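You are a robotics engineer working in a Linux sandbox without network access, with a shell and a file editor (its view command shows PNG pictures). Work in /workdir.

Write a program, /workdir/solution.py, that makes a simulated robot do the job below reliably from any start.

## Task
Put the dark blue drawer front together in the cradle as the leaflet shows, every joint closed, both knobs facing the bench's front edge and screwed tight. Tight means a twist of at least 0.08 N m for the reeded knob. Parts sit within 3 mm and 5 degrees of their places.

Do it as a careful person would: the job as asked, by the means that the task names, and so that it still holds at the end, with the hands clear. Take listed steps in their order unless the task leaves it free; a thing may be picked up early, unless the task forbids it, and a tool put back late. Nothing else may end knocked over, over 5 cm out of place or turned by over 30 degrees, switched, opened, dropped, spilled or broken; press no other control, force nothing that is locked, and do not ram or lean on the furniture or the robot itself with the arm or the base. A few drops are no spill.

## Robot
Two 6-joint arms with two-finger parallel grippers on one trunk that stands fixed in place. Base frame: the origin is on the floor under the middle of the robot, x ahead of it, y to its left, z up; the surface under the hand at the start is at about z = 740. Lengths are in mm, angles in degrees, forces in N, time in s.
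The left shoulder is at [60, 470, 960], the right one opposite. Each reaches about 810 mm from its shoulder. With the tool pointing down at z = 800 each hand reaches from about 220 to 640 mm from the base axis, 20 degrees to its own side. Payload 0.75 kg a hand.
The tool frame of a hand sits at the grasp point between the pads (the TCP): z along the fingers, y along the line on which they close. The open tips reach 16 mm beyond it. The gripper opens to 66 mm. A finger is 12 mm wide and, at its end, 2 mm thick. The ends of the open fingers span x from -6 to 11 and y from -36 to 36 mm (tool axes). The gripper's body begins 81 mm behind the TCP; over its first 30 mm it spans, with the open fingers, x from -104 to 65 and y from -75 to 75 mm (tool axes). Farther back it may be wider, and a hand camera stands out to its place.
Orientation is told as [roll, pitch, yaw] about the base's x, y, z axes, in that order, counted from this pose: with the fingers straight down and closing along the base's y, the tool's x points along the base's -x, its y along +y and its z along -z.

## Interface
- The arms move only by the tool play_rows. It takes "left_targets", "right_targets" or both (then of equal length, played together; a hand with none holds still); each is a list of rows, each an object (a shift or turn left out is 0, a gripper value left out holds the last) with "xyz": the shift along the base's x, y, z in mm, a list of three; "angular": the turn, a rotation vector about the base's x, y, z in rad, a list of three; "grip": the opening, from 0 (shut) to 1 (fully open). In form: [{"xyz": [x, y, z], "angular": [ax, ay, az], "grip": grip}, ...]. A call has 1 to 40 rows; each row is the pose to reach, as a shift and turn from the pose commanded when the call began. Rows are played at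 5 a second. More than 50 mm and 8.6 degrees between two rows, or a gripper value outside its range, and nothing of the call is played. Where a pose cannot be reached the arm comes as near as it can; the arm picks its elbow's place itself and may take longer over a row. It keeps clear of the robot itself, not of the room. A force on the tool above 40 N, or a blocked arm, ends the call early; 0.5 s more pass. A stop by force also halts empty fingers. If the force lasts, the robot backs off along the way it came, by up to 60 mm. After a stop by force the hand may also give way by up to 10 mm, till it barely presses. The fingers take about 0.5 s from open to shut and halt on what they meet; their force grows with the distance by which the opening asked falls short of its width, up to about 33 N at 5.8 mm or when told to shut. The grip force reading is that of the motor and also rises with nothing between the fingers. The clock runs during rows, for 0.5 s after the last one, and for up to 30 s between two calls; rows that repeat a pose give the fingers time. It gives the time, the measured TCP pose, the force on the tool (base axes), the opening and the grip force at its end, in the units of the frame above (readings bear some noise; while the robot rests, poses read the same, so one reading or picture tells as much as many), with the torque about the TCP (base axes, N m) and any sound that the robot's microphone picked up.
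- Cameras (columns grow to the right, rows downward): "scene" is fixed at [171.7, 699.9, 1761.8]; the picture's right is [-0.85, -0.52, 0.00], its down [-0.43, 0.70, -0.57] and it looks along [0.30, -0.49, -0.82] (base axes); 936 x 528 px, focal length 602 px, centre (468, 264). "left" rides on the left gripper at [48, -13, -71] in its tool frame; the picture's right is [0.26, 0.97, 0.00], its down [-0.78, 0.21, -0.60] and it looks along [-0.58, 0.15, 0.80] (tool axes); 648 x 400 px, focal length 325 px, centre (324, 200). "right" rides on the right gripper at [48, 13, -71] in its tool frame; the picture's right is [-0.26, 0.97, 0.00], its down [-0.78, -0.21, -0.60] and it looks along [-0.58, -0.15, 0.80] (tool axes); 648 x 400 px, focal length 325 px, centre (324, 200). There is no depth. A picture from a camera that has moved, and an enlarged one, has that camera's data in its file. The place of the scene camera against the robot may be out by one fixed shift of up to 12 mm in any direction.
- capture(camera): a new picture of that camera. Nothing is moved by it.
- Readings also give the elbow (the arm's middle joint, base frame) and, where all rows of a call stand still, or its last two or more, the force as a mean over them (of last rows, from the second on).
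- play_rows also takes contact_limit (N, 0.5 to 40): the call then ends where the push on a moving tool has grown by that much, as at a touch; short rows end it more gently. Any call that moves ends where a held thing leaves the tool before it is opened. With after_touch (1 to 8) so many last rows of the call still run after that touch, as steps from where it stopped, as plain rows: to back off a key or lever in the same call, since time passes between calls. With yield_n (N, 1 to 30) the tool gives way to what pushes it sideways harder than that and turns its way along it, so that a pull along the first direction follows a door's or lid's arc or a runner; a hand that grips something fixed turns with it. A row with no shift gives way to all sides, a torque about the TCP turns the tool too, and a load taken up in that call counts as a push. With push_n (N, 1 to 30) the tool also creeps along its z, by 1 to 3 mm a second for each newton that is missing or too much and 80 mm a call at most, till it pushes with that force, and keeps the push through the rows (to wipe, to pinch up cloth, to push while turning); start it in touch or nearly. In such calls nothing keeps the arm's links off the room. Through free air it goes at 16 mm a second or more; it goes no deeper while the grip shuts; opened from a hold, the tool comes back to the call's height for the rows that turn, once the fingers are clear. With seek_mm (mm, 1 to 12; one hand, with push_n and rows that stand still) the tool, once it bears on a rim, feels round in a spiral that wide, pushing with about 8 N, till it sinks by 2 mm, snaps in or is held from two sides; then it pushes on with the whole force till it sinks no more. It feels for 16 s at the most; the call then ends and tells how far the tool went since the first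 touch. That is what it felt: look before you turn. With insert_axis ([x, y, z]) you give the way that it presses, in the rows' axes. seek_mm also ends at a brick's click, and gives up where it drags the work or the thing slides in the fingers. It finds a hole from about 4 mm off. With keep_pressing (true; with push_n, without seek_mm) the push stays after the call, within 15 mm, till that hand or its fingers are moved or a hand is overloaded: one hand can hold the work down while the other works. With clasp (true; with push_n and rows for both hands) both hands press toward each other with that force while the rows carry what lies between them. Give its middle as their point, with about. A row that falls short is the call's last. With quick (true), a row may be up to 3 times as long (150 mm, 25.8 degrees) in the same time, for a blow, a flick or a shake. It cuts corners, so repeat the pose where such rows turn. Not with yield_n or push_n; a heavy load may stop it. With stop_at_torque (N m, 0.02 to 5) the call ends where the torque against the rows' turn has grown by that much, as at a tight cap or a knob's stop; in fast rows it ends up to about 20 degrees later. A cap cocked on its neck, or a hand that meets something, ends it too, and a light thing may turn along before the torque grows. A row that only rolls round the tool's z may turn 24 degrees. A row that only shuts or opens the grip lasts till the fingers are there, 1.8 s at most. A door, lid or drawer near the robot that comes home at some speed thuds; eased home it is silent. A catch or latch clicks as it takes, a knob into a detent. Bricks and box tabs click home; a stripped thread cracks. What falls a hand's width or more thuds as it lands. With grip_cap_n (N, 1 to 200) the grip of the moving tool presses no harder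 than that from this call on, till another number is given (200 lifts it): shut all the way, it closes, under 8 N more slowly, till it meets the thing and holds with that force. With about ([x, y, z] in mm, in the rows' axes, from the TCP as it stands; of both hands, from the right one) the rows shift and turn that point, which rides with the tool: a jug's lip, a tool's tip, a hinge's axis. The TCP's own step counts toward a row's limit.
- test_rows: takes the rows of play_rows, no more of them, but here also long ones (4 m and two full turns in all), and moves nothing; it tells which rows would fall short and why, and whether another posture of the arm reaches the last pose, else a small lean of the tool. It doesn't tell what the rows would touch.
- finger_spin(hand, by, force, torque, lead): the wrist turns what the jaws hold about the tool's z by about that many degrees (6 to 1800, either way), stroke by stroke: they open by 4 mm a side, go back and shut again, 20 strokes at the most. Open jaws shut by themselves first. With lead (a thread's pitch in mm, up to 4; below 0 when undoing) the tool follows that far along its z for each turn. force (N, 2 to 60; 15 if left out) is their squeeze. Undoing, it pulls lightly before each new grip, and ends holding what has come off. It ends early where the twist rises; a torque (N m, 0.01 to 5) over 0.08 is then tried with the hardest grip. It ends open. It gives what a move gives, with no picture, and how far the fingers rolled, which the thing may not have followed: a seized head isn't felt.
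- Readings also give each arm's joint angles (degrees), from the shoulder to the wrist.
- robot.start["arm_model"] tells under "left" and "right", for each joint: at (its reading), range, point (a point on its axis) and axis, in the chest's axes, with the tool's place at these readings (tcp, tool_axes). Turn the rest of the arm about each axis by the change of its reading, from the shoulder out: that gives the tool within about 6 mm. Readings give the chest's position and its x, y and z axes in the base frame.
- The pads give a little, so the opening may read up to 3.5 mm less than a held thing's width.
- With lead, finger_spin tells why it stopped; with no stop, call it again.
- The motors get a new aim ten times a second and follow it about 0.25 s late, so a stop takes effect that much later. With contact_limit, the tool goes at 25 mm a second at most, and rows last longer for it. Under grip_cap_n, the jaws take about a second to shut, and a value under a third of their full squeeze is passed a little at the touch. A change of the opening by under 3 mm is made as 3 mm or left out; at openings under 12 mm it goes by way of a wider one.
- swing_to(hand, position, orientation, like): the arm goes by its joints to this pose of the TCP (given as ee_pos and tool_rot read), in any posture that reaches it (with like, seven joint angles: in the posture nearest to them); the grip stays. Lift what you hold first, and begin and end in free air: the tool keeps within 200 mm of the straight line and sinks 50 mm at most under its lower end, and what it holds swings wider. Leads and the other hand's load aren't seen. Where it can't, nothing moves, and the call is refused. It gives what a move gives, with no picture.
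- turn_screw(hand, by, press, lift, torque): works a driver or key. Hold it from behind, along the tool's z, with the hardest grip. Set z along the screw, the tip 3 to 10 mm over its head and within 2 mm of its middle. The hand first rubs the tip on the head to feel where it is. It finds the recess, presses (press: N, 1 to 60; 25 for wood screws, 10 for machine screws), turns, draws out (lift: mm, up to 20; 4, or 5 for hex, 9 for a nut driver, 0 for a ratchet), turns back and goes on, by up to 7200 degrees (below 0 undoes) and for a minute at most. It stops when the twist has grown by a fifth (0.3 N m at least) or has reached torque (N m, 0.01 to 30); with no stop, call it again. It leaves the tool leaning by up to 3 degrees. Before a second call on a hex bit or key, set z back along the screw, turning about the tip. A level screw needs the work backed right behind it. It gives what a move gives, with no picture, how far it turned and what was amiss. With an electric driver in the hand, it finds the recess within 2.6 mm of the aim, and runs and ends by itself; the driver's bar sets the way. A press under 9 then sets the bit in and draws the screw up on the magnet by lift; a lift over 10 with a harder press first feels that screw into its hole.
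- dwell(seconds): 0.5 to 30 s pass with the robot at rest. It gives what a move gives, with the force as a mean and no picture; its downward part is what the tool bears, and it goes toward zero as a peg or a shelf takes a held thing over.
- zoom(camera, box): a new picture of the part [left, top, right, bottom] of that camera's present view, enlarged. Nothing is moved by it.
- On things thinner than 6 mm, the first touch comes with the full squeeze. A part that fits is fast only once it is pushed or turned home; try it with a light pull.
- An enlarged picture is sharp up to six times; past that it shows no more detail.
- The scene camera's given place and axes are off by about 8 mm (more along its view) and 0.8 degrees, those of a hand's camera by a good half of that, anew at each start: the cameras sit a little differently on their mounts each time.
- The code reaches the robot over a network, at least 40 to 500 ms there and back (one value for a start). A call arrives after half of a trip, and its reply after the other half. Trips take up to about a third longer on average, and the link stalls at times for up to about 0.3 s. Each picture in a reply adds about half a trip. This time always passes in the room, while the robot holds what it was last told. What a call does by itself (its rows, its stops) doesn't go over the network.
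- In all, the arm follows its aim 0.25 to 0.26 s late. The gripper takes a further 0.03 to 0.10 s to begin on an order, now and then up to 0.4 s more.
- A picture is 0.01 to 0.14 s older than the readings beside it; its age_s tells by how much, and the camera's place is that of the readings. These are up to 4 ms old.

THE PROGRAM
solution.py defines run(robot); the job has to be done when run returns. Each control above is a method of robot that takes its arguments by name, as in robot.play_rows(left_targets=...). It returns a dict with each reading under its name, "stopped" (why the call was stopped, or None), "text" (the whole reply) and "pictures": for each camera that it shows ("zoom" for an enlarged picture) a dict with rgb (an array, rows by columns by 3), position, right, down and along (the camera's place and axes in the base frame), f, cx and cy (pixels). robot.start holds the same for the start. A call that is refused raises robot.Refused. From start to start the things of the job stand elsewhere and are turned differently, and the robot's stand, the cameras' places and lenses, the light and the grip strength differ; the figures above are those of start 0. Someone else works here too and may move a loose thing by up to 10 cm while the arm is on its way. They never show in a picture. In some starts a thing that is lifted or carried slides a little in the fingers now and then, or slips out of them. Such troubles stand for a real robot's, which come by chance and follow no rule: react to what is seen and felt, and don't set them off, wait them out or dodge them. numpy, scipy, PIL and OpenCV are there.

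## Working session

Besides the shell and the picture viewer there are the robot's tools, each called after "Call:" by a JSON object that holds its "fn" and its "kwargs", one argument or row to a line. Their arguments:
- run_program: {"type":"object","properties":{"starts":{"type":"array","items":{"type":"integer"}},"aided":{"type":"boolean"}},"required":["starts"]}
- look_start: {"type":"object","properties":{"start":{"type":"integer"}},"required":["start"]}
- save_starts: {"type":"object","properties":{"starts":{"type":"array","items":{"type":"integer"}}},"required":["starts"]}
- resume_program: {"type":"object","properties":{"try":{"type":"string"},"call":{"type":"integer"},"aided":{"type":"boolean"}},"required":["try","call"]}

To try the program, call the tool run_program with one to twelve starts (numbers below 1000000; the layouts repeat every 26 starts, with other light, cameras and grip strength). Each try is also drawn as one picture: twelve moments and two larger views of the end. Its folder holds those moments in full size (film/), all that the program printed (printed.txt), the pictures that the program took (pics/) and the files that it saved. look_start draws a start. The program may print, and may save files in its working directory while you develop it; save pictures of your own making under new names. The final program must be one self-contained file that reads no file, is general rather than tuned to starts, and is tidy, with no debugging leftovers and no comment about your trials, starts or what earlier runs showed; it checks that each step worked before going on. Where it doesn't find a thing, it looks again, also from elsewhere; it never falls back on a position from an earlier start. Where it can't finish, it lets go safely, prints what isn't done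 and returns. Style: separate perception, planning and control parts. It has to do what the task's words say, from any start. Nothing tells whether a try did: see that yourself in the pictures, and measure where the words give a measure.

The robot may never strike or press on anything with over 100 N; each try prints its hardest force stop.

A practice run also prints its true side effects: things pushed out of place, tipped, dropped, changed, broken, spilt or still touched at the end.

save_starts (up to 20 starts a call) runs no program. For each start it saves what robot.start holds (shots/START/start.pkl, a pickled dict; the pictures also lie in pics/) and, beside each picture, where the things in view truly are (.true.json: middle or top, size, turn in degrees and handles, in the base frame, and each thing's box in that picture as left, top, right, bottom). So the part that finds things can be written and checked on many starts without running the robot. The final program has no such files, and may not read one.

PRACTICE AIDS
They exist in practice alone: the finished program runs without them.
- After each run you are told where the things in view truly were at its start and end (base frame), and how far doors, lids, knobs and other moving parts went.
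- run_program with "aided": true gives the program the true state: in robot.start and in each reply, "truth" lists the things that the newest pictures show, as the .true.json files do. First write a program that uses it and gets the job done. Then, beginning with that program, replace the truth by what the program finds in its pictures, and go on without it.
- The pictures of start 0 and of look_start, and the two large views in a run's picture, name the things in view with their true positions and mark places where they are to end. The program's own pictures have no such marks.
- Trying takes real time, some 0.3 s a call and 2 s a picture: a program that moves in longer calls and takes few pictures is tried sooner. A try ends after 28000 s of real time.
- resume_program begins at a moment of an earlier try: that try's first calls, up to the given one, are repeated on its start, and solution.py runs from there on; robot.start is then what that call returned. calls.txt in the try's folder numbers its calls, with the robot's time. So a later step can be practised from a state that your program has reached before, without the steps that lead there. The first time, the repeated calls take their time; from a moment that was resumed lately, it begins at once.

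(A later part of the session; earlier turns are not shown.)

```bash
cd /workdir; ls; wc -l dev/*.py; cat b.sh; echo ----; cat runs/010_start3/log.txt | tail -60; ls runs/010_start3
```

```text
b.sh
dev
exp
mont.py
pics
runs
shots
solution.py
start0
   252 dev/a_geom.py
   128 dev/b_parts.py
    83 dev/base0.py
   168 dev/c_edges.py
   277 dev/d_belief.py
   131 dev/e_search.py
   354 dev/f_scene.py
   485 dev/g_plan.py
   132 dev/h_drive.py
   215 dev/i_hands.py
   171 dev/j_skills.py
    83 dev/k_job.py
    93 dev/y_debug.py
    30 dev/z_run.py
  2602 total
#!/bin/bash
cat "$@" > /workdir/solution.py
----
[10 12] survey tied 7 of 7 pa14[ 362 -214  758] pa17[ 579 -139  749] mu24[312 401 750] cr34[471  89 740] ra38[339  62 751] ra45[415  58 763] mu47[396 405 750] mu54[508 418 750] kn57[ 426 -416  740] kn62[511 564 740] [] 7s
[12 23]     look   
[14 26]     look   
[16 34]     look   
[18 39]     look   
[20 48]     look   
[22 51]     look   
[22 51] pa14[ 363 -214  757] pa17[ 580 -140  751] st24[313 400 750] cr34[472  88 740] ra38[340  61 749] ra45[416  58 762] mu47[397 404 750] st54[508 418 750] kn57[ 428 -417  740] kn62[512 563 740]
[23 53] checkpoint
[23 53] PICK rail 45 left w20 at[ 0.  4. 12.] z[ 0.  -0.3 -1. ] x[ 0.  -1.   0.3] cost 0.3 q [ 45.  39.  80.  13.  51. 128.] bottom rail
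[25 61]     look rail 45 d7.5/7.0  
[27 63]     look rail 45 d1.6/0.4  
[34 71]     look rail 45 d1.4/3.9  
[34 71]   held w20 at[-1.  3. 13.] z[ 0.  -0.2 -1. ] x[ 0.  -1.   0.2] width 19.5
[34 71] INSERT bottom rail left cost 0.2 q [ 40.  43.  65.   9.  65. 126.]
[36 73]     look rail 45 d0.1/0.5  
[40 79]     look rail 45 d1.2/2.6  
[40 79]     lift 27.1..44.4 aside 4.8 [-0.8 -1.4 35.7] rot [-2.7 -0.3  1. ] F [ 1. -0.  2.]
[48 85]     look rail 45 d0.6/0.2 LOST 
[48 85] ^^^^
  File "solution.py", line 2441, in <lambda>
    old = getattr(cls, name); setattr(cls, name, lambda *a, **k: f(old, *a, **k))
                                                                 ~^^^^^^^^^^^^^^
  File "solution.py", line 2502, in _
    say("INSERT",slot.title,thing.holder,"cost %.1f"%o.cost,"q",(o.arm.q/DEG).round()); old(self,thing,slot,o)
                                                                                        ~~~^^^^^^^^^^^^^^^^^^^
  File "solution.py", line 2296, in insert
    self.line_up(thing, slot, turn, entry, cameras)
    ~~~~~~~~~~~~^^^^^^^^^^^^^^^^^^^^^^^^^^^^^^^^^^^
  File "solution.py", line 2263, in line_up
    self.find(cameras, thing, self.joint_points(slot, entry))
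    ~~~~~~~~~^^^^^^^^^^^^^^^^^^^^^^^^^^^^^^^^^^^^^^^^^^^^^^^^
  File "solution.py", line 2162, in find
    raise Lost(thing)
<run_path>.Lost: a rail isn't where it should be

calls.txt
film
film.png
log.txt
look0012.jpg
look0012.pkl
look0014.jpg
look0014.pkl
look0016.jpg
look0016.pkl
look0018.jpg
look0018.pkl
look0020.jpg
look0020.pkl
look0022.jpg
look0022.pkl
look0025.jpg
look0025.pkl
look0027.jpg
look0027.pkl
look0034.jpg
look0034.pkl
look0036.jpg
look0036.pkl
look0040.jpg
look0040.pkl
look0048.jpg
look0048.pkl
pics
printed.txt
solution.py
state0023_t52.70.pkl
survey0010.pkl
```

```bash
cd /workdir; cat dev/a_geom.py dev/b_parts.py dev/c_edges.py
```

```text
"""Puts a frame-and-panel drawer front together in its cradle and screws both knobs on.

The file has five parts: geometry, the models of things and robot, perception, planning and
control. Lengths are in mm and angles in radians; a pose is a 4 x 4 matrix.
"""
import os

os.environ.setdefault("OPENBLAS_NUM_THREADS", "1")

import functools
import itertools

import cv2
import numpy as np
from scipy.spatial import ConvexHull
from scipy.spatial.distance import cdist

cv2.setNumThreads(1)

# ======================================================================================
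# Geometry
# ======================================================================================

DEG = np.pi / 180
EX, EY, EZ = np.eye(3)


def unit(v):
    v = np.asarray(v, float)
    return v / np.linalg.norm(v, axis=-1, keepdims=True)


def cross(a, b):
    a, b = np.asarray(a), np.asarray(b)
    i, j = [1, 2, 0], [2, 0, 1]
    return a[..., i] * b[..., j] - a[..., j] * b[..., i]


def rot_x(a):
    c, s = np.cos(a), np.sin(a)
    return np.array([[1, 0, 0], [0, c, -s], [0, s, c]])


def rot_y(a):
    c, s = np.cos(a), np.sin(a)
    return np.array([[c, 0, s], [0, 1, 0], [-s, 0, c]])


def rot_z(a):
    c, s = np.cos(a), np.sin(a)
    return np.array([[c, -s, 0], [s, c, 0], [0, 0, 1]])


def rotation(vector):
    return cv2.Rodrigues(np.array(vector, float))[0]


def rotation_vector(R):
    if np.trace(R) < -0.9:
        return cv2.Rodrigues(np.array(R))[0].ravel()
    v = np.array([R[2, 1] - R[1, 2], R[0, 2] - R[2, 0], R[1, 0] - R[0, 1]]) / 2
    sine = np.linalg.norm(v)
    return v if sine < 1e-9 else v * np.arctan2(sine, (np.trace(R) - 1) / 2) / sine


def pose(R=None, p=(0, 0, 0)):
    T = np.eye(4)
    if R is not None:
        T[:3, :3] = R
    T[:3, 3] = p
    return T


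def inverse(T):
    return pose(T[:3, :3].T, -T[:3, :3].T @ T[:3, 3])


def apply(T, points):
    return np.asarray(points) @ T[:3, :3].T + T[:3, 3]


def shifted(T, by):
    """The pose T, shifted along the axes that it is given in."""
    return pose(T[:3, :3], T[:3, 3] + by)


def axes_from(z, y):
    """The rotation with this z axis whose y axis is nearest to y."""
    z = unit(z)
    x = unit(cross(y, z))
    return np.array([x, cross(z, x), z]).T


def gap(A, B):
    """The distance and the angle between two poses."""
    cosine = (np.trace(A[:3, :3].T @ B[:3, :3]) - 1) / 2
    return np.linalg.norm(A[:3, 3] - B[:3, 3]), np.arccos(np.clip(cosine, -1, 1))


def blend(A, B, t):
    turn = rotation(t * rotation_vector(B[:3, :3] @ A[:3, :3].T))
    return pose(turn @ A[:3, :3], A[:3, 3] + t * (B[:3, 3] - A[:3, 3]))


def twists(T):
    """Columns: the twists (turn, shift of the origin) of turning about and shifting along T's axes."""
    R, p = T[:3, :3], T[:3, 3]
    J = np.zeros((6, 6))
    J[:3, :3] = J[3:, 3:] = R
    J[3:, :3] = cross(p, R.T).T
    return J


class Solid:
    """A convex body: the hull of some points, with the material that it shows."""

    def __init__(self, points, material, creases=()):
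        self.points, self.material = np.asarray(points, float), material
        hull = ConvexHull(self.points)
        _, first, face = np.unique(np.round(hull.equations, 5) + 0.0, axis=0, return_index=True,
                                   return_inverse=True)
        face = face.ravel()
        self.planes = hull.equations[first]
        self.edges = np.array([(*np.delete(corners, k), face[t], face[other])
                               for t, corners in enumerate(hull.simplices)
                               for k, other in enumerate(hull.neighbors[t]) if face[t] < face[other]])
        self.creases = creases
        self.centre = (self.points.min(0) + self.points.max(0)) / 2
        self.radius = np.linalg.norm(self.points - self.centre, axis=1).max()


def box(size, centre=(0, 0, 0), material=None, bevel=0.0):
    """A box with bevelled edges; its creases run along the middles of the bevels."""
    half, centre = np.array(size) / 2, np.array(centre, float)
    signs = np.array(list(itertools.product((-1, 1), repeat=3)))
    if not bevel:
        return Solid(signs * half + centre, material)
    points = np.vstack([signs * (half - bevel * (1 - axis)) for axis in np.eye(3)]) + centre
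    creases = []
    for (a, b, c), s, t in itertools.product(((EX, EY, EZ), (EY, EZ, EX), (EZ, EX, EY)), (-1, 1), (-1, 1)):
        middle = centre + (s * b + t * c) * (half - bevel / 2)
        reach = a * (half - bevel)
        creases.append((middle - reach, middle + reach, s * b, t * c))
    return Solid(points, material, creases)


def turned(profile, material, sides=24):
    """A body of revolution about z from (radius, height) pairs."""
    a = np.arange(sides) * 2 * np.pi / sides
    return Solid(np.vstack([np.c_[r * np.cos(a), r * np.sin(a), np.full(sides, z)] for r, z in profile]),
                 material)


class Shape:
    """Solids that move together. The first `sharp` of them are exact enough to be measured by."""

    def __init__(self, solids, sharp=None):
        self.solids = solids
        self.points = np.vstack([s.points for s in solids])
        rows = []
        for k, s in enumerate(solids[:sharp]):
            for i, j, a, b in s.edges:
                rows.append(np.r_[s.points[i], s.points[j], s.planes[a, :3], s.planes[b, :3], k, 0])
            rows += [np.r_[np.concatenate(crease), k, 1] for crease in s.creases]
        rows = np.array(rows).reshape(-1, 14)
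        self.starts, self.ends, self.normal_a, self.normal_b = np.split(rows[:, :12], 4, axis=1)
        self.owner, self.is_crease = rows[:, 12].astype(int), rows[:, 13] > 0


# ======================================================================================
# Models: the robot
# ======================================================================================

SIDE = {"left": -1, "right": 1}
UPPER_ARM, ELBOW_OFFSET, FOREARM, HAND_LENGTH = 305.85, 11.23 * DEG, 300.0, 199.7
JOINT_LOW = np.array([-175, -104, 2, -175, -105, -175]) * DEG
JOINT_HIGH = np.array([175, 70, 178, 175, 126, 175]) * DEG
TOOL_DOWN = np.diag([-1.0, 1.0, -1.0])
FULL_OPENING = 66.0


def other(hand):
    return "left" if hand == "right" else "right"


def shoulder(hand):
    return np.array([60.0, -470.0 * SIDE[hand], 960.0])


class Posture:
    """An arm at the joint angles q: its elbow, wrist, tool pose and joint axes."""

    def __init__(self, hand, q):
        s = SIDE[hand]
        heading = rot_z(s * q[0])
        upper = heading @ rot_y(q[1] + ELBOW_OFFSET)
        fore = heading @ rot_y(q[1] + q[2])
        rolled = fore @ rot_z(s * q[3])
        tool = rolled @ rot_y(q[4]) @ rot_z(s * q[5])
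        self.hand, self.q, self.shoulder = hand, q, shoulder(hand)
        self.elbow = self.shoulder + UPPER_ARM * upper[:, 2]
        self.wrist = self.elbow + FOREARM * fore[:, 2]
        self.tool = pose(tool, self.wrist + HAND_LENGTH * tool[:, 2])
        self.upper_frame, self.fore_frame = pose(upper, self.shoulder), pose(rolled, self.elbow)
        self.axes = np.array([s * EZ, heading[:, 1], heading[:, 1], s * fore[:, 2], rolled[:, 1], s * tool[:, 2]])
        self.pivots = np.array([self.shoulder, self.shoulder, self.elbow, self.wrist, self.wrist, self.wrist])

    def twists(self):
        return np.hstack([self.axes, cross(self.pivots, self.axes)]).T

    def weight_torques(self, load=0.0, load_at=(0, 0, 0)):
        """What the arm's weight and a load (kg, at a point in tool axes) ask of each joint, in N m."""
        masses = ((0.8, (self.shoulder + self.elbow) / 2, 2),
                  (0.75, 0.45 * self.elbow + 0.55 * self.wrist, 3),
                  (0.75, apply(self.tool, (-8, 0, -120)), 6),
                  (load, apply(self.tool, load_at), 6))
        torques = np.zeros(6)
        for mass, centre, joints in masses:
            torques[:joints] -= 9.81e-3 * mass * cross(self.axes, centre - self.pivots)[:joints, 2]
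        return torques


def joint_angles(hand, tool):
    """The joint angles for a tool pose, elbow up and wrist unflipped; None if it is too far."""
    s = SIDE[hand]
    w = tool[:3, 3] - HAND_LENGTH * tool[:3, 2] - shoulder(hand)
    d = np.sqrt(w @ w)
    if not 60 < d < UPPER_ARM + FOREARM - 0.01:
        return None
    heading = np.arctan2(w[1], w[0])
    lift = (np.arctan2(np.hypot(w[0], w[1]), w[2]) - ELBOW_OFFSET
            - np.arccos((UPPER_ARM ** 2 + d * d - FOREARM ** 2) / (2 * UPPER_ARM * d)))
    bend = np.arccos((d * d - UPPER_ARM ** 2 - FOREARM ** 2) / (2 * UPPER_ARM * FOREARM)) + ELBOW_OFFSET
    M = (rot_z(heading) @ rot_y(lift + bend)).T @ tool[:3, :3]
    return np.array([s * heading, lift, bend, s * np.arctan2(M[1, 2], M[0, 2]),
                     np.arccos(min(1.0, max(-1.0, M[2, 2]))), s * np.arctan2(M[2, 1], -M[2, 0])])


def tool_reading(reply, hand):
    roll, pitch, yaw = np.array(reply[hand + "_tool_rot"]) * DEG
    return pose(rot_z(yaw) @ rot_y(pitch) @ rot_x(roll) @ TOOL_DOWN, reply[hand + "_ee_pos"])


def camera_reading(picture):
    return pose(axes_from(picture["along"], picture["down"]), picture["position"])


def nominal_mount(hand):
    """Where the hand's camera should sit in tool axes."""
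    s = SIDE[hand]
    return pose(axes_from((-0.5761, -0.1529 * s, 0.803), (-0.7761, -0.206 * s, -0.596)), (47.8, 13.0 * s, -71.0))


# ======================================================================================
# Models: what things look like
# ======================================================================================

PAINT, WOOD, PLY, BENCH, BRASS, STEEL, ROBOT, GREEN, UNKNOWN = range(9)


def contrast_table():
    """Weights of the change in brightness, warmth and green on passing from one material to another."""
    table = np.zeros((9, 9, 3))
    pairs = {(PAINT, BENCH): (0.9, 0.4, 0), (PAINT, PLY): (0.8, 0.5, 0), (PAINT, WOOD): (0.6, 0.7, 0),
             (PAINT, BRASS): (0.1, 1.2, 0), (PAINT, STEEL): (1.0, 0.3, 0), (PAINT, GREEN): (0.6, 0.4, 1.5),
             (WOOD, BENCH): (0, -2.0, 0), (WOOD, PLY): (0.4, -1.8, 0), (PLY, BENCH): (0, -3.0, 0),
             (BRASS, BENCH): (0.4, -1.2, 0), (BRASS, PLY): (0.6, -1.2, 0), (STEEL, PLY): (0.8, 1.2, 0),
             (ROBOT, BENCH): (1.0, 0, 0), (ROBOT, PLY): (1.0, 0.2, 0), (ROBOT, WOOD): (0.8, 0.5, 0),
             (ROBOT, BRASS): (0.2, 1.0, 0), (ROBOT, UNKNOWN): (1.0, 0, 0),
             (GREEN, BENCH): (0.5, 0.3, -1.8)}
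    for (a, b), weights in pairs.items():
        table[a, b], table[b, a] = weights, -np.array(weights)
    return table


CONTRAST = contrast_table()


# ======================================================================================
# Models: the parts. Their axes are those of the finished front: x to its back, y to the left, z up.
# ======================================================================================

BENCH_Z, BENCH_FRONT = 740.0, 270.0
PLATE, RAIL_HEIGHT, UPRIGHT_HEIGHT, TENON = 12.0, 45.0, 100.0, 20.0
STILE_Y, PANEL_Y, STUD, KNOB_HEIGHT = 157.5, 78.75, 12.0, 29.0
HALF_TURN_X, HALF_TURN_Y, HALF_TURN_Z = (pose(np.diag(2 * axis - 1)) for axis in np.eye(3))


class Kind:
    """A kind of thing: its shape, its mass in kg and the turns that leave it the same."""

    def __init__(self, name, solids, mass=0.0, symmetries=(), sharp=None):
        self.name, self.shape, self.mass = name, Shape(solids, sharp), mass
        self.symmetries = [np.eye(4), *symmetries]
        self.blocks = [(s.centre, np.ptp(s.points, axis=0) / 2) for s in solids]
        self.probes = np.vstack([surface_points(*block) for block in self.blocks])


def surface_points(centre, half, spacing=24):
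    """Points all over a box."""
    ticks = [np.linspace(-h, h, int(2 * h / spacing) + 2) for h in half]
    grid = np.array(list(itertools.product(*ticks)))
    return centre + grid[(np.abs(grid) >= half - 1e-9).any(1)]


def upright(name, low, high, symmetries):
    """A stile or muntin whose tenons reach from y = low to high. A stile's groove is on its +y side."""
    tenons = [box((7.8, high - low, TENON + 4), (0, (low + high) / 2, s * 58), WOOD, 1.2) for s in (-1, 1)]
    return Kind(name, [box((20, 45, UPRIGHT_HEIGHT), material=PAINT, bevel=1.2)] + tenons, 0.055, symmetries)


def along_x(solid):
    """A solid made round z, laid so that its top points to the front."""
    return Solid(solid.points @ rot_y(-np.pi / 2).T, solid.material)


def cradle_solids():
    solids = [box((80, 410, PLATE), (0, 0, PLATE / 2), PLY, 1.8)]
    for s in (-1, 1):
        solids.append(box((60.5, 19.6, 26), (0, s * 190.4, 21), WOOD, 1.8))
        solids += [box((20, 70, 26), (t * 20.5, s * 125, 21), WOOD, 1.8) for t in (-1, 1)]
    return solids


RAIL = Kind("rail", [box((20, 360, RAIL_HEIGHT), material=PAINT, bevel=1.2)], 0.17, [HALF_TURN_Z])
STILE = upright("stile", -15.5, 12.5, [HALF_TURN_Y])
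MUNTIN = upright("muntin", -12.5, 12.5, [HALF_TURN_X, HALF_TURN_Y, HALF_TURN_Z])
PANEL = Kind("panel", [box((8, 130, 118), material=PAINT, bevel=1.1),
                       along_x(turned([(2.5, 4), (2.5, 4 + STUD)], STEEL, 12))], 0.075, [HALF_TURN_X], sharp=1)
KNOB = Kind("knob", [along_x(turned(profile, BRASS)) for profile in
                     ([(9, 16), (15, 20), (15, 25), (9, 28), (3, 29)], [(10, 0), (10, 3), (6, 5)], [(6, 5), (6, 16)])],
            0.04, [pose(rot_x(turn * DEG)) for turn in range(30, 360, 30)])
CRADLE = Kind("cradle", cradle_solids())
BENCH_TOP = Shape([box((700, 1900, 30), (BENCH_FRONT + 365, 0, BENCH_Z - 15), BENCH),
                   box((15, 1900, 30), (BENCH_FRONT + 7.5, 0, BENCH_Z - 15), GREEN)], 0)


# ======================================================================================
# Models: the robot's body
# ======================================================================================


def finger_shape(side):
    """A finger in tool axes, shut. Only its blade is exact."""
    def section(back, thickness):
        return [(x, side * y, 16 - back) for x in (-1.5 - 0.35 * back, 8.5 + 0.211 * back)
                for y in (0.095 * back, thickness)]

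    blade = section(0, 1.26) + section(44.1, 19.43) + section(64, 25.36)
    bulge = [(16.8 + 10.65 * np.cos(a), side * y, -50.1 + 10.65 * np.sin(a))
             for a in np.arange(-90, 60, 20) * DEG for y in (6.3 - np.sin(a), 25.1)]
    bulge += [(x, side * y, -35.7) for x in (0, 19) for y in (4.9, 22.1)] + [(0, side * 25.1, -60.8)]
    return Shape([Solid(blade, ROBOT), Solid(bulge, ROBOT), box((40, 35, 28), (0, side * 24.5, -67), ROBOT)], 1)


def finger_probes(side):
    """Points on the outline of a finger."""
    return np.array([(x, side * y, 16 - back) for back in (0, 8, 18, 30, 44, 58, 70)
                     for x in (-1.5 - 0.37 * back, 3.5, 8.5 + (0.22 if back < 50 else 0.3) * back)
                     for y in (0.095 * back, min(2 + 0.41 * back, 30))])


def hand_spheres(hand):
    """Rows of centre (tool axes) and radius that cover a hand behind its fingers."""
    y = 13 * SIDE[hand]
    return np.array([(0, k * 27, -88, 24) for k in range(-2, 3)]
                    + [(0, 0, z, 42) for z in (-125, -160, -200)]
                    + [(-84, 0, -110, 29), (-52, 0, -120, 24), (54, y, -79, 15), (34, y, -88, 11)], float)


FINGERS = {side: finger_shape(side) for side in (-1, 1)}
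FINGER_PROBES = {side: finger_probes(side) for side in (-1, 1)}
HAND_SPHERES = {hand: hand_spheres(hand) for hand in SIDE}
HAND_BODY = Shape([box((46, 156, 30), (0, 0, -93), ROBOT), box((76, 96, 140), (0, 0, -165), ROBOT),
                   box((84, 52, 62), (-72, 0, -113), ROBOT), box((46, 50, 18), (44, 0, -89), ROBOT)], 0)
FOREARM_BODY = Shape([box((90, 104, 400), (0, 0, 130), ROBOT)], 0)
UPPER_ARM_BODY = Shape([box((110, 100, 400), (-30, 0, 140), ROBOT)], 0)
PLATFORM = (np.array([-80, 0, 415.0]), np.array([255, 700, 415.0]))
ROBOT_BASE = Shape([box(2 * PLATFORM[1], PLATFORM[0], ROBOT)]
                   + [box((170, 170, 180), shoulder(hand) - 50 * EZ, ROBOT) for hand in SIDE], 0)

# ======================================================================================
# Perception: pictures, and the edges that a model should show in them
# ======================================================================================


class Picture:
    """A picture as two channels, brightness and warmth (red less blue), in units of the bench's brightness."""

    def __init__(self, raw, balance=None):
        rgb = raw["rgb"].astype(np.float32)
        sparse = rgb[::4, ::4].reshape(-1, 3)
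        level = sparse.mean(1)
        if balance is None:
            light = sparse[(level >= np.percentile(level, 75)) & (sparse.max(1) < 252)]
            balance = np.median(light / light.mean(1, keepdims=True), axis=0) if len(light) else np.ones(3)
        self.balance = balance
        mix = np.array([[1 / 3, 1 / 3, 1 / 3], [1, 0, -1], [-0.5, 1, -0.5]]) / balance
        mix /= max(np.percentile(level, 90), 110)
        self.channels = cv2.GaussianBlur(cv2.transform(rgb, mix.astype(np.float32)), (0, 0), 0.7)
        self.f, self.centre = raw["f"], np.array([raw["cx"], raw["cy"]]) - 0.5
        self.size = np.array(rgb.shape[1::-1])

    def pixels(self, camera, points):
        """Where points appear for a camera pose, and their depths."""
        local = (np.asarray(points) - camera[:3, 3]) @ camera[:3, :3]
        return self.f * local[..., :2] / np.maximum(local[..., 2:], 1e-3) + self.centre, local[..., 2]

    def rays(self, camera, pixels):
        """The lines of sight through pixels, scaled to a depth of 1."""
        flat = (pixels - self.centre) / self.f
        return np.concatenate([flat, np.ones_like(flat[..., :1])], axis=-1) @ camera[:3, :3].T

    def shows(self, pixels, margin=0):
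        return np.all((pixels >= margin) & (pixels <= self.size - 1 - margin), axis=-1)

    def read(self, pixels):
        return cv2.remap(self.channels, pixels.astype(np.float32), None, cv2.INTER_LINEAR,
                         borderMode=cv2.BORDER_REPLICATE)


def first_hits(eye, rays, placed):
    """For rays from the eye: the depth, body number, solid number and material of what each meets first."""
    depth = np.full(len(rays), np.inf)
    body, part, material = np.full((3, len(rays)), -1)
    directions = unit(rays)
    for b, (T, shape) in enumerate(placed):
        origin = (eye - T[:3, 3]) @ T[:3, :3]
        local = None
        for k, solid in enumerate(shape.solids):
            to_centre = T[:3, :3] @ (solid.centre - origin)
            beyond = to_centre @ to_centre - solid.radius ** 2
            near = np.flatnonzero(directions @ to_centre > (np.sqrt(beyond) if beyond > 0 else -np.inf))
            if not len(near):
                continue
            if local is None:
                local = rays @ T[:3, :3]
            slope = solid.planes[:, :3] @ local[near].T
            slope[slope == 0] = 1e-12
            t = -(solid.planes[:, :3] @ origin + solid.planes[:, 3])[:, None] / slope
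            enter = np.where(slope < 0, t, -np.inf).max(0)
            hit = (enter < np.where(slope > 0, t, np.inf).min(0)) & (enter > 0) & (enter < depth[near])
            near = near[hit]
            depth[near], body[near], part[near], material[near] = enter[hit], b, k, solid.material
    return depth, body, part, material


class Edges:
    """Points on the visible edges of some bodies in one picture, and what the picture shows across them."""

    CANDIDATES = 3

    def __init__(self, picture, camera, placed, wanted, spacing):
        self.picture = picture
        rows = np.vstack([np.zeros((0, 12))] + [self._sample(camera, *placed[b], b, spacing) for b in wanted])
        self.local, points, tangents = rows[:, 0:3], rows[:, 3:6], rows[:, 6:9]
        self.body, solid, crease = rows[:, 9].astype(int), rows[:, 10].astype(int), rows[:, 11] > 0
        self.pixels, self.depth = picture.pixels(camera, points)
        along = unit(picture.pixels(camera, points + 0.1 * tangents)[0] - self.pixels)
        self.normal = np.c_[along[:, 1], -along[:, 0]]
        keep = self._classify(camera, placed, points, solid, crease)
        for name in ("local", "body", "pixels", "depth", "normal", "weights", "blur", "firm"):
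            setattr(self, name, getattr(self, name)[keep])

    def _sample(self, camera, T, shape, number, spacing):
        """Rows of local point, point, tangent, body, solid and crease flag, evenly spaced in the picture."""
        picture = self.picture
        relative = inverse(camera) @ T
        sight = unit(inverse(relative)[:3, 3] - (shape.starts + shape.ends) / 2)
        a, b = (sight * shape.normal_a).sum(1), (sight * shape.normal_b).sum(1)
        chosen = np.flatnonzero(np.where(shape.is_crease, np.minimum(a, b) > 0.2, a * b < 0))
        flip = np.sign((cross(shape.normal_a + shape.normal_b, shape.ends - shape.starts) * -sight).sum(1))[chosen]
        start, end = shape.starts[chosen], shape.ends[chosen]
        p, q = apply(relative, start), apply(relative, end)
        low, high = -picture.centre / picture.f, (picture.size - 1 - picture.centre) / picture.f
        walls = np.array([[1, 0, -low[0]], [0, 1, -low[1]], [-1, 0, high[0]], [0, -1, high[1]]])
        dp, dq = p @ walls.T, q @ walls.T
        crossing = dp / np.where(dp == dq, 1e-12, dp - dq)
        t0, t1 = np.where(dp < 0, crossing, 0).max(1), np.where(dq < 0, crossing, 1).min(1)
        inside = (t0 < t1) & ~((dp < 0) & (dq < 0)).any(1)
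        p, q = p + t0[:, None] * (q - p), p + t1[:, None] * (q - p)
        zp, zq = np.maximum(p[:, 2], 1e-3), np.maximum(q[:, 2], 1e-3)
        length = picture.f * np.linalg.norm(p[:, :2] / zp[:, None] - q[:, :2] / zq[:, None], axis=1)
        count = np.where(inside, length / spacing + (chosen * 0.618) % 1, 0).astype(int)
        edge = np.repeat(np.arange(len(count)), count)
        s = (np.arange(len(edge)) - np.repeat(np.cumsum(count) - count, count) + 0.5) / count[edge]
        s = s * zp[edge] / (s * zp[edge] + (1 - s) * zq[edge])
        span = (end - start)[edge]
        local = start[edge] + (t0[edge] + s * (t1 - t0)[edge])[:, None] * span
        tangents = unit(span) @ T[:3, :3].T * np.where(flip[edge] < 0, -1, 1)[:, None]
        return np.c_[local, apply(T, local), tangents, np.full(len(edge), number),
                     shape.owner[chosen][edge], shape.is_crease[chosen][edge]]

    def _classify(self, camera, placed, points, solid, crease):
        """Finds what lies on both sides of each point, and from that the change of colour to expect."""
        n = len(points)
        side = np.vstack([self.pixels - 1.5 * self.normal, self.pixels + 3.0 * self.normal])
        depth, body, part, material = first_hits(camera[:3, 3], self.picture.rays(camera, side), placed)
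        own = (body == np.tile(self.body, 2)) & (part == np.tile(solid, 2))
        inner, outer, behind = material[:n], material[n:], depth[n:] - self.depth
        slack = 2 + 8 * self.depth / self.picture.f
        keep = own[:n] & self.picture.shows(self.pixels, 3) & np.where(crease, own[n:], behind > -slack)
        keep &= crease | (inner != outer) | (behind > 5)
        self.weights = CONTRAST[inner, outer]
        self.firm = self.weights.any(1)
        keep &= self.firm | np.isin(inner, (PAINT, WOOD))
        self.blur = np.where(crease, 0.5, np.where(self.firm, 0.08, 0.3))
        self.blur[(behind < slack) & ~crease] = 0.4
        return keep

    def strength(self, change):
        """How well changes of colour (one row of them for each point) agree with the expected ones."""
        expected = (change * self.weights[:, None]).sum(-1)
        return np.where(self.firm[:, None], expected, 1.2 * np.hypot(change[..., 0], change[..., 1]))

    def search(self, reach, spacing):
        """Finds the clearest few edges within reach (pixels) along each point's normal."""
        steps = np.arange(-reach - 2, reach + 3)
        line = self.pixels[:, None] + steps[:, None] * self.normal[:, None]
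        along = (self.normal[:, ::-1] * (1, -1))[:, None] * min(spacing / 4, 2.0)
        profile = sum(self.picture.read(line + k * along) for k in (-1, 0, 1)) / 3
        response = self.strength(profile[:, 2:] - profile[:, :-2])
        before, here, after = response[:, :-2], response[:, 1:-1], response[:, 2:]
        peak = (here >= before) & (here > after) & (here > 0.035) & self.picture.shows(line[:, 2:-2], 1)
        score = np.where(peak, here, 0)
        best = np.argsort(-score, axis=1)[:, :self.CANDIDATES]
        fraction = 0.5 * (after - before) / np.maximum(2 * here - before - after, 1e-6)
        self.offsets = np.take_along_axis(steps[2:-2] + np.clip(fraction, -0.5, 0.5), best, 1)
        score = np.take_along_axis(score, best, 1)
        self.scores = np.minimum(score / 0.12, 1) * score / np.maximum(score[:, :1], 1e-6)

    def linearise(self, camera, poses):
        """Each point's shift in the picture since it was sampled, and the twist rates of both its coordinates."""
        points = np.zeros_like(self.local)
        for b in np.unique(self.body):
            points[self.body == b] = apply(poses[b], self.local[self.body == b])
        pixels, depth = self.picture.pixels(camera, points)
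        flat = (pixels - self.picture.centre) / self.picture.f
        rate = (camera[:3, :2].T - flat[:, :, None] * camera[:3, 2]) * (self.picture.f / depth)[:, None, None]
        return pixels - self.pixels, np.concatenate([cross(points[:, None], rate), rate], axis=-1)

    def misfit(self, shift, tolerance):
        """The way from each point to its likeliest edge, in pixels, and how far that edge is trusted."""
        ways = self.offsets - (shift * self.normal).sum(1)[:, None]
        trust = self.scores / (1 + (ways / tolerance[:, None]) ** 2) ** 2
        best = trust.argmax(1)[:, None]
        return np.take_along_axis(ways, best, 1)[:, 0], np.take_along_axis(trust, best, 1)[:, 0]
```

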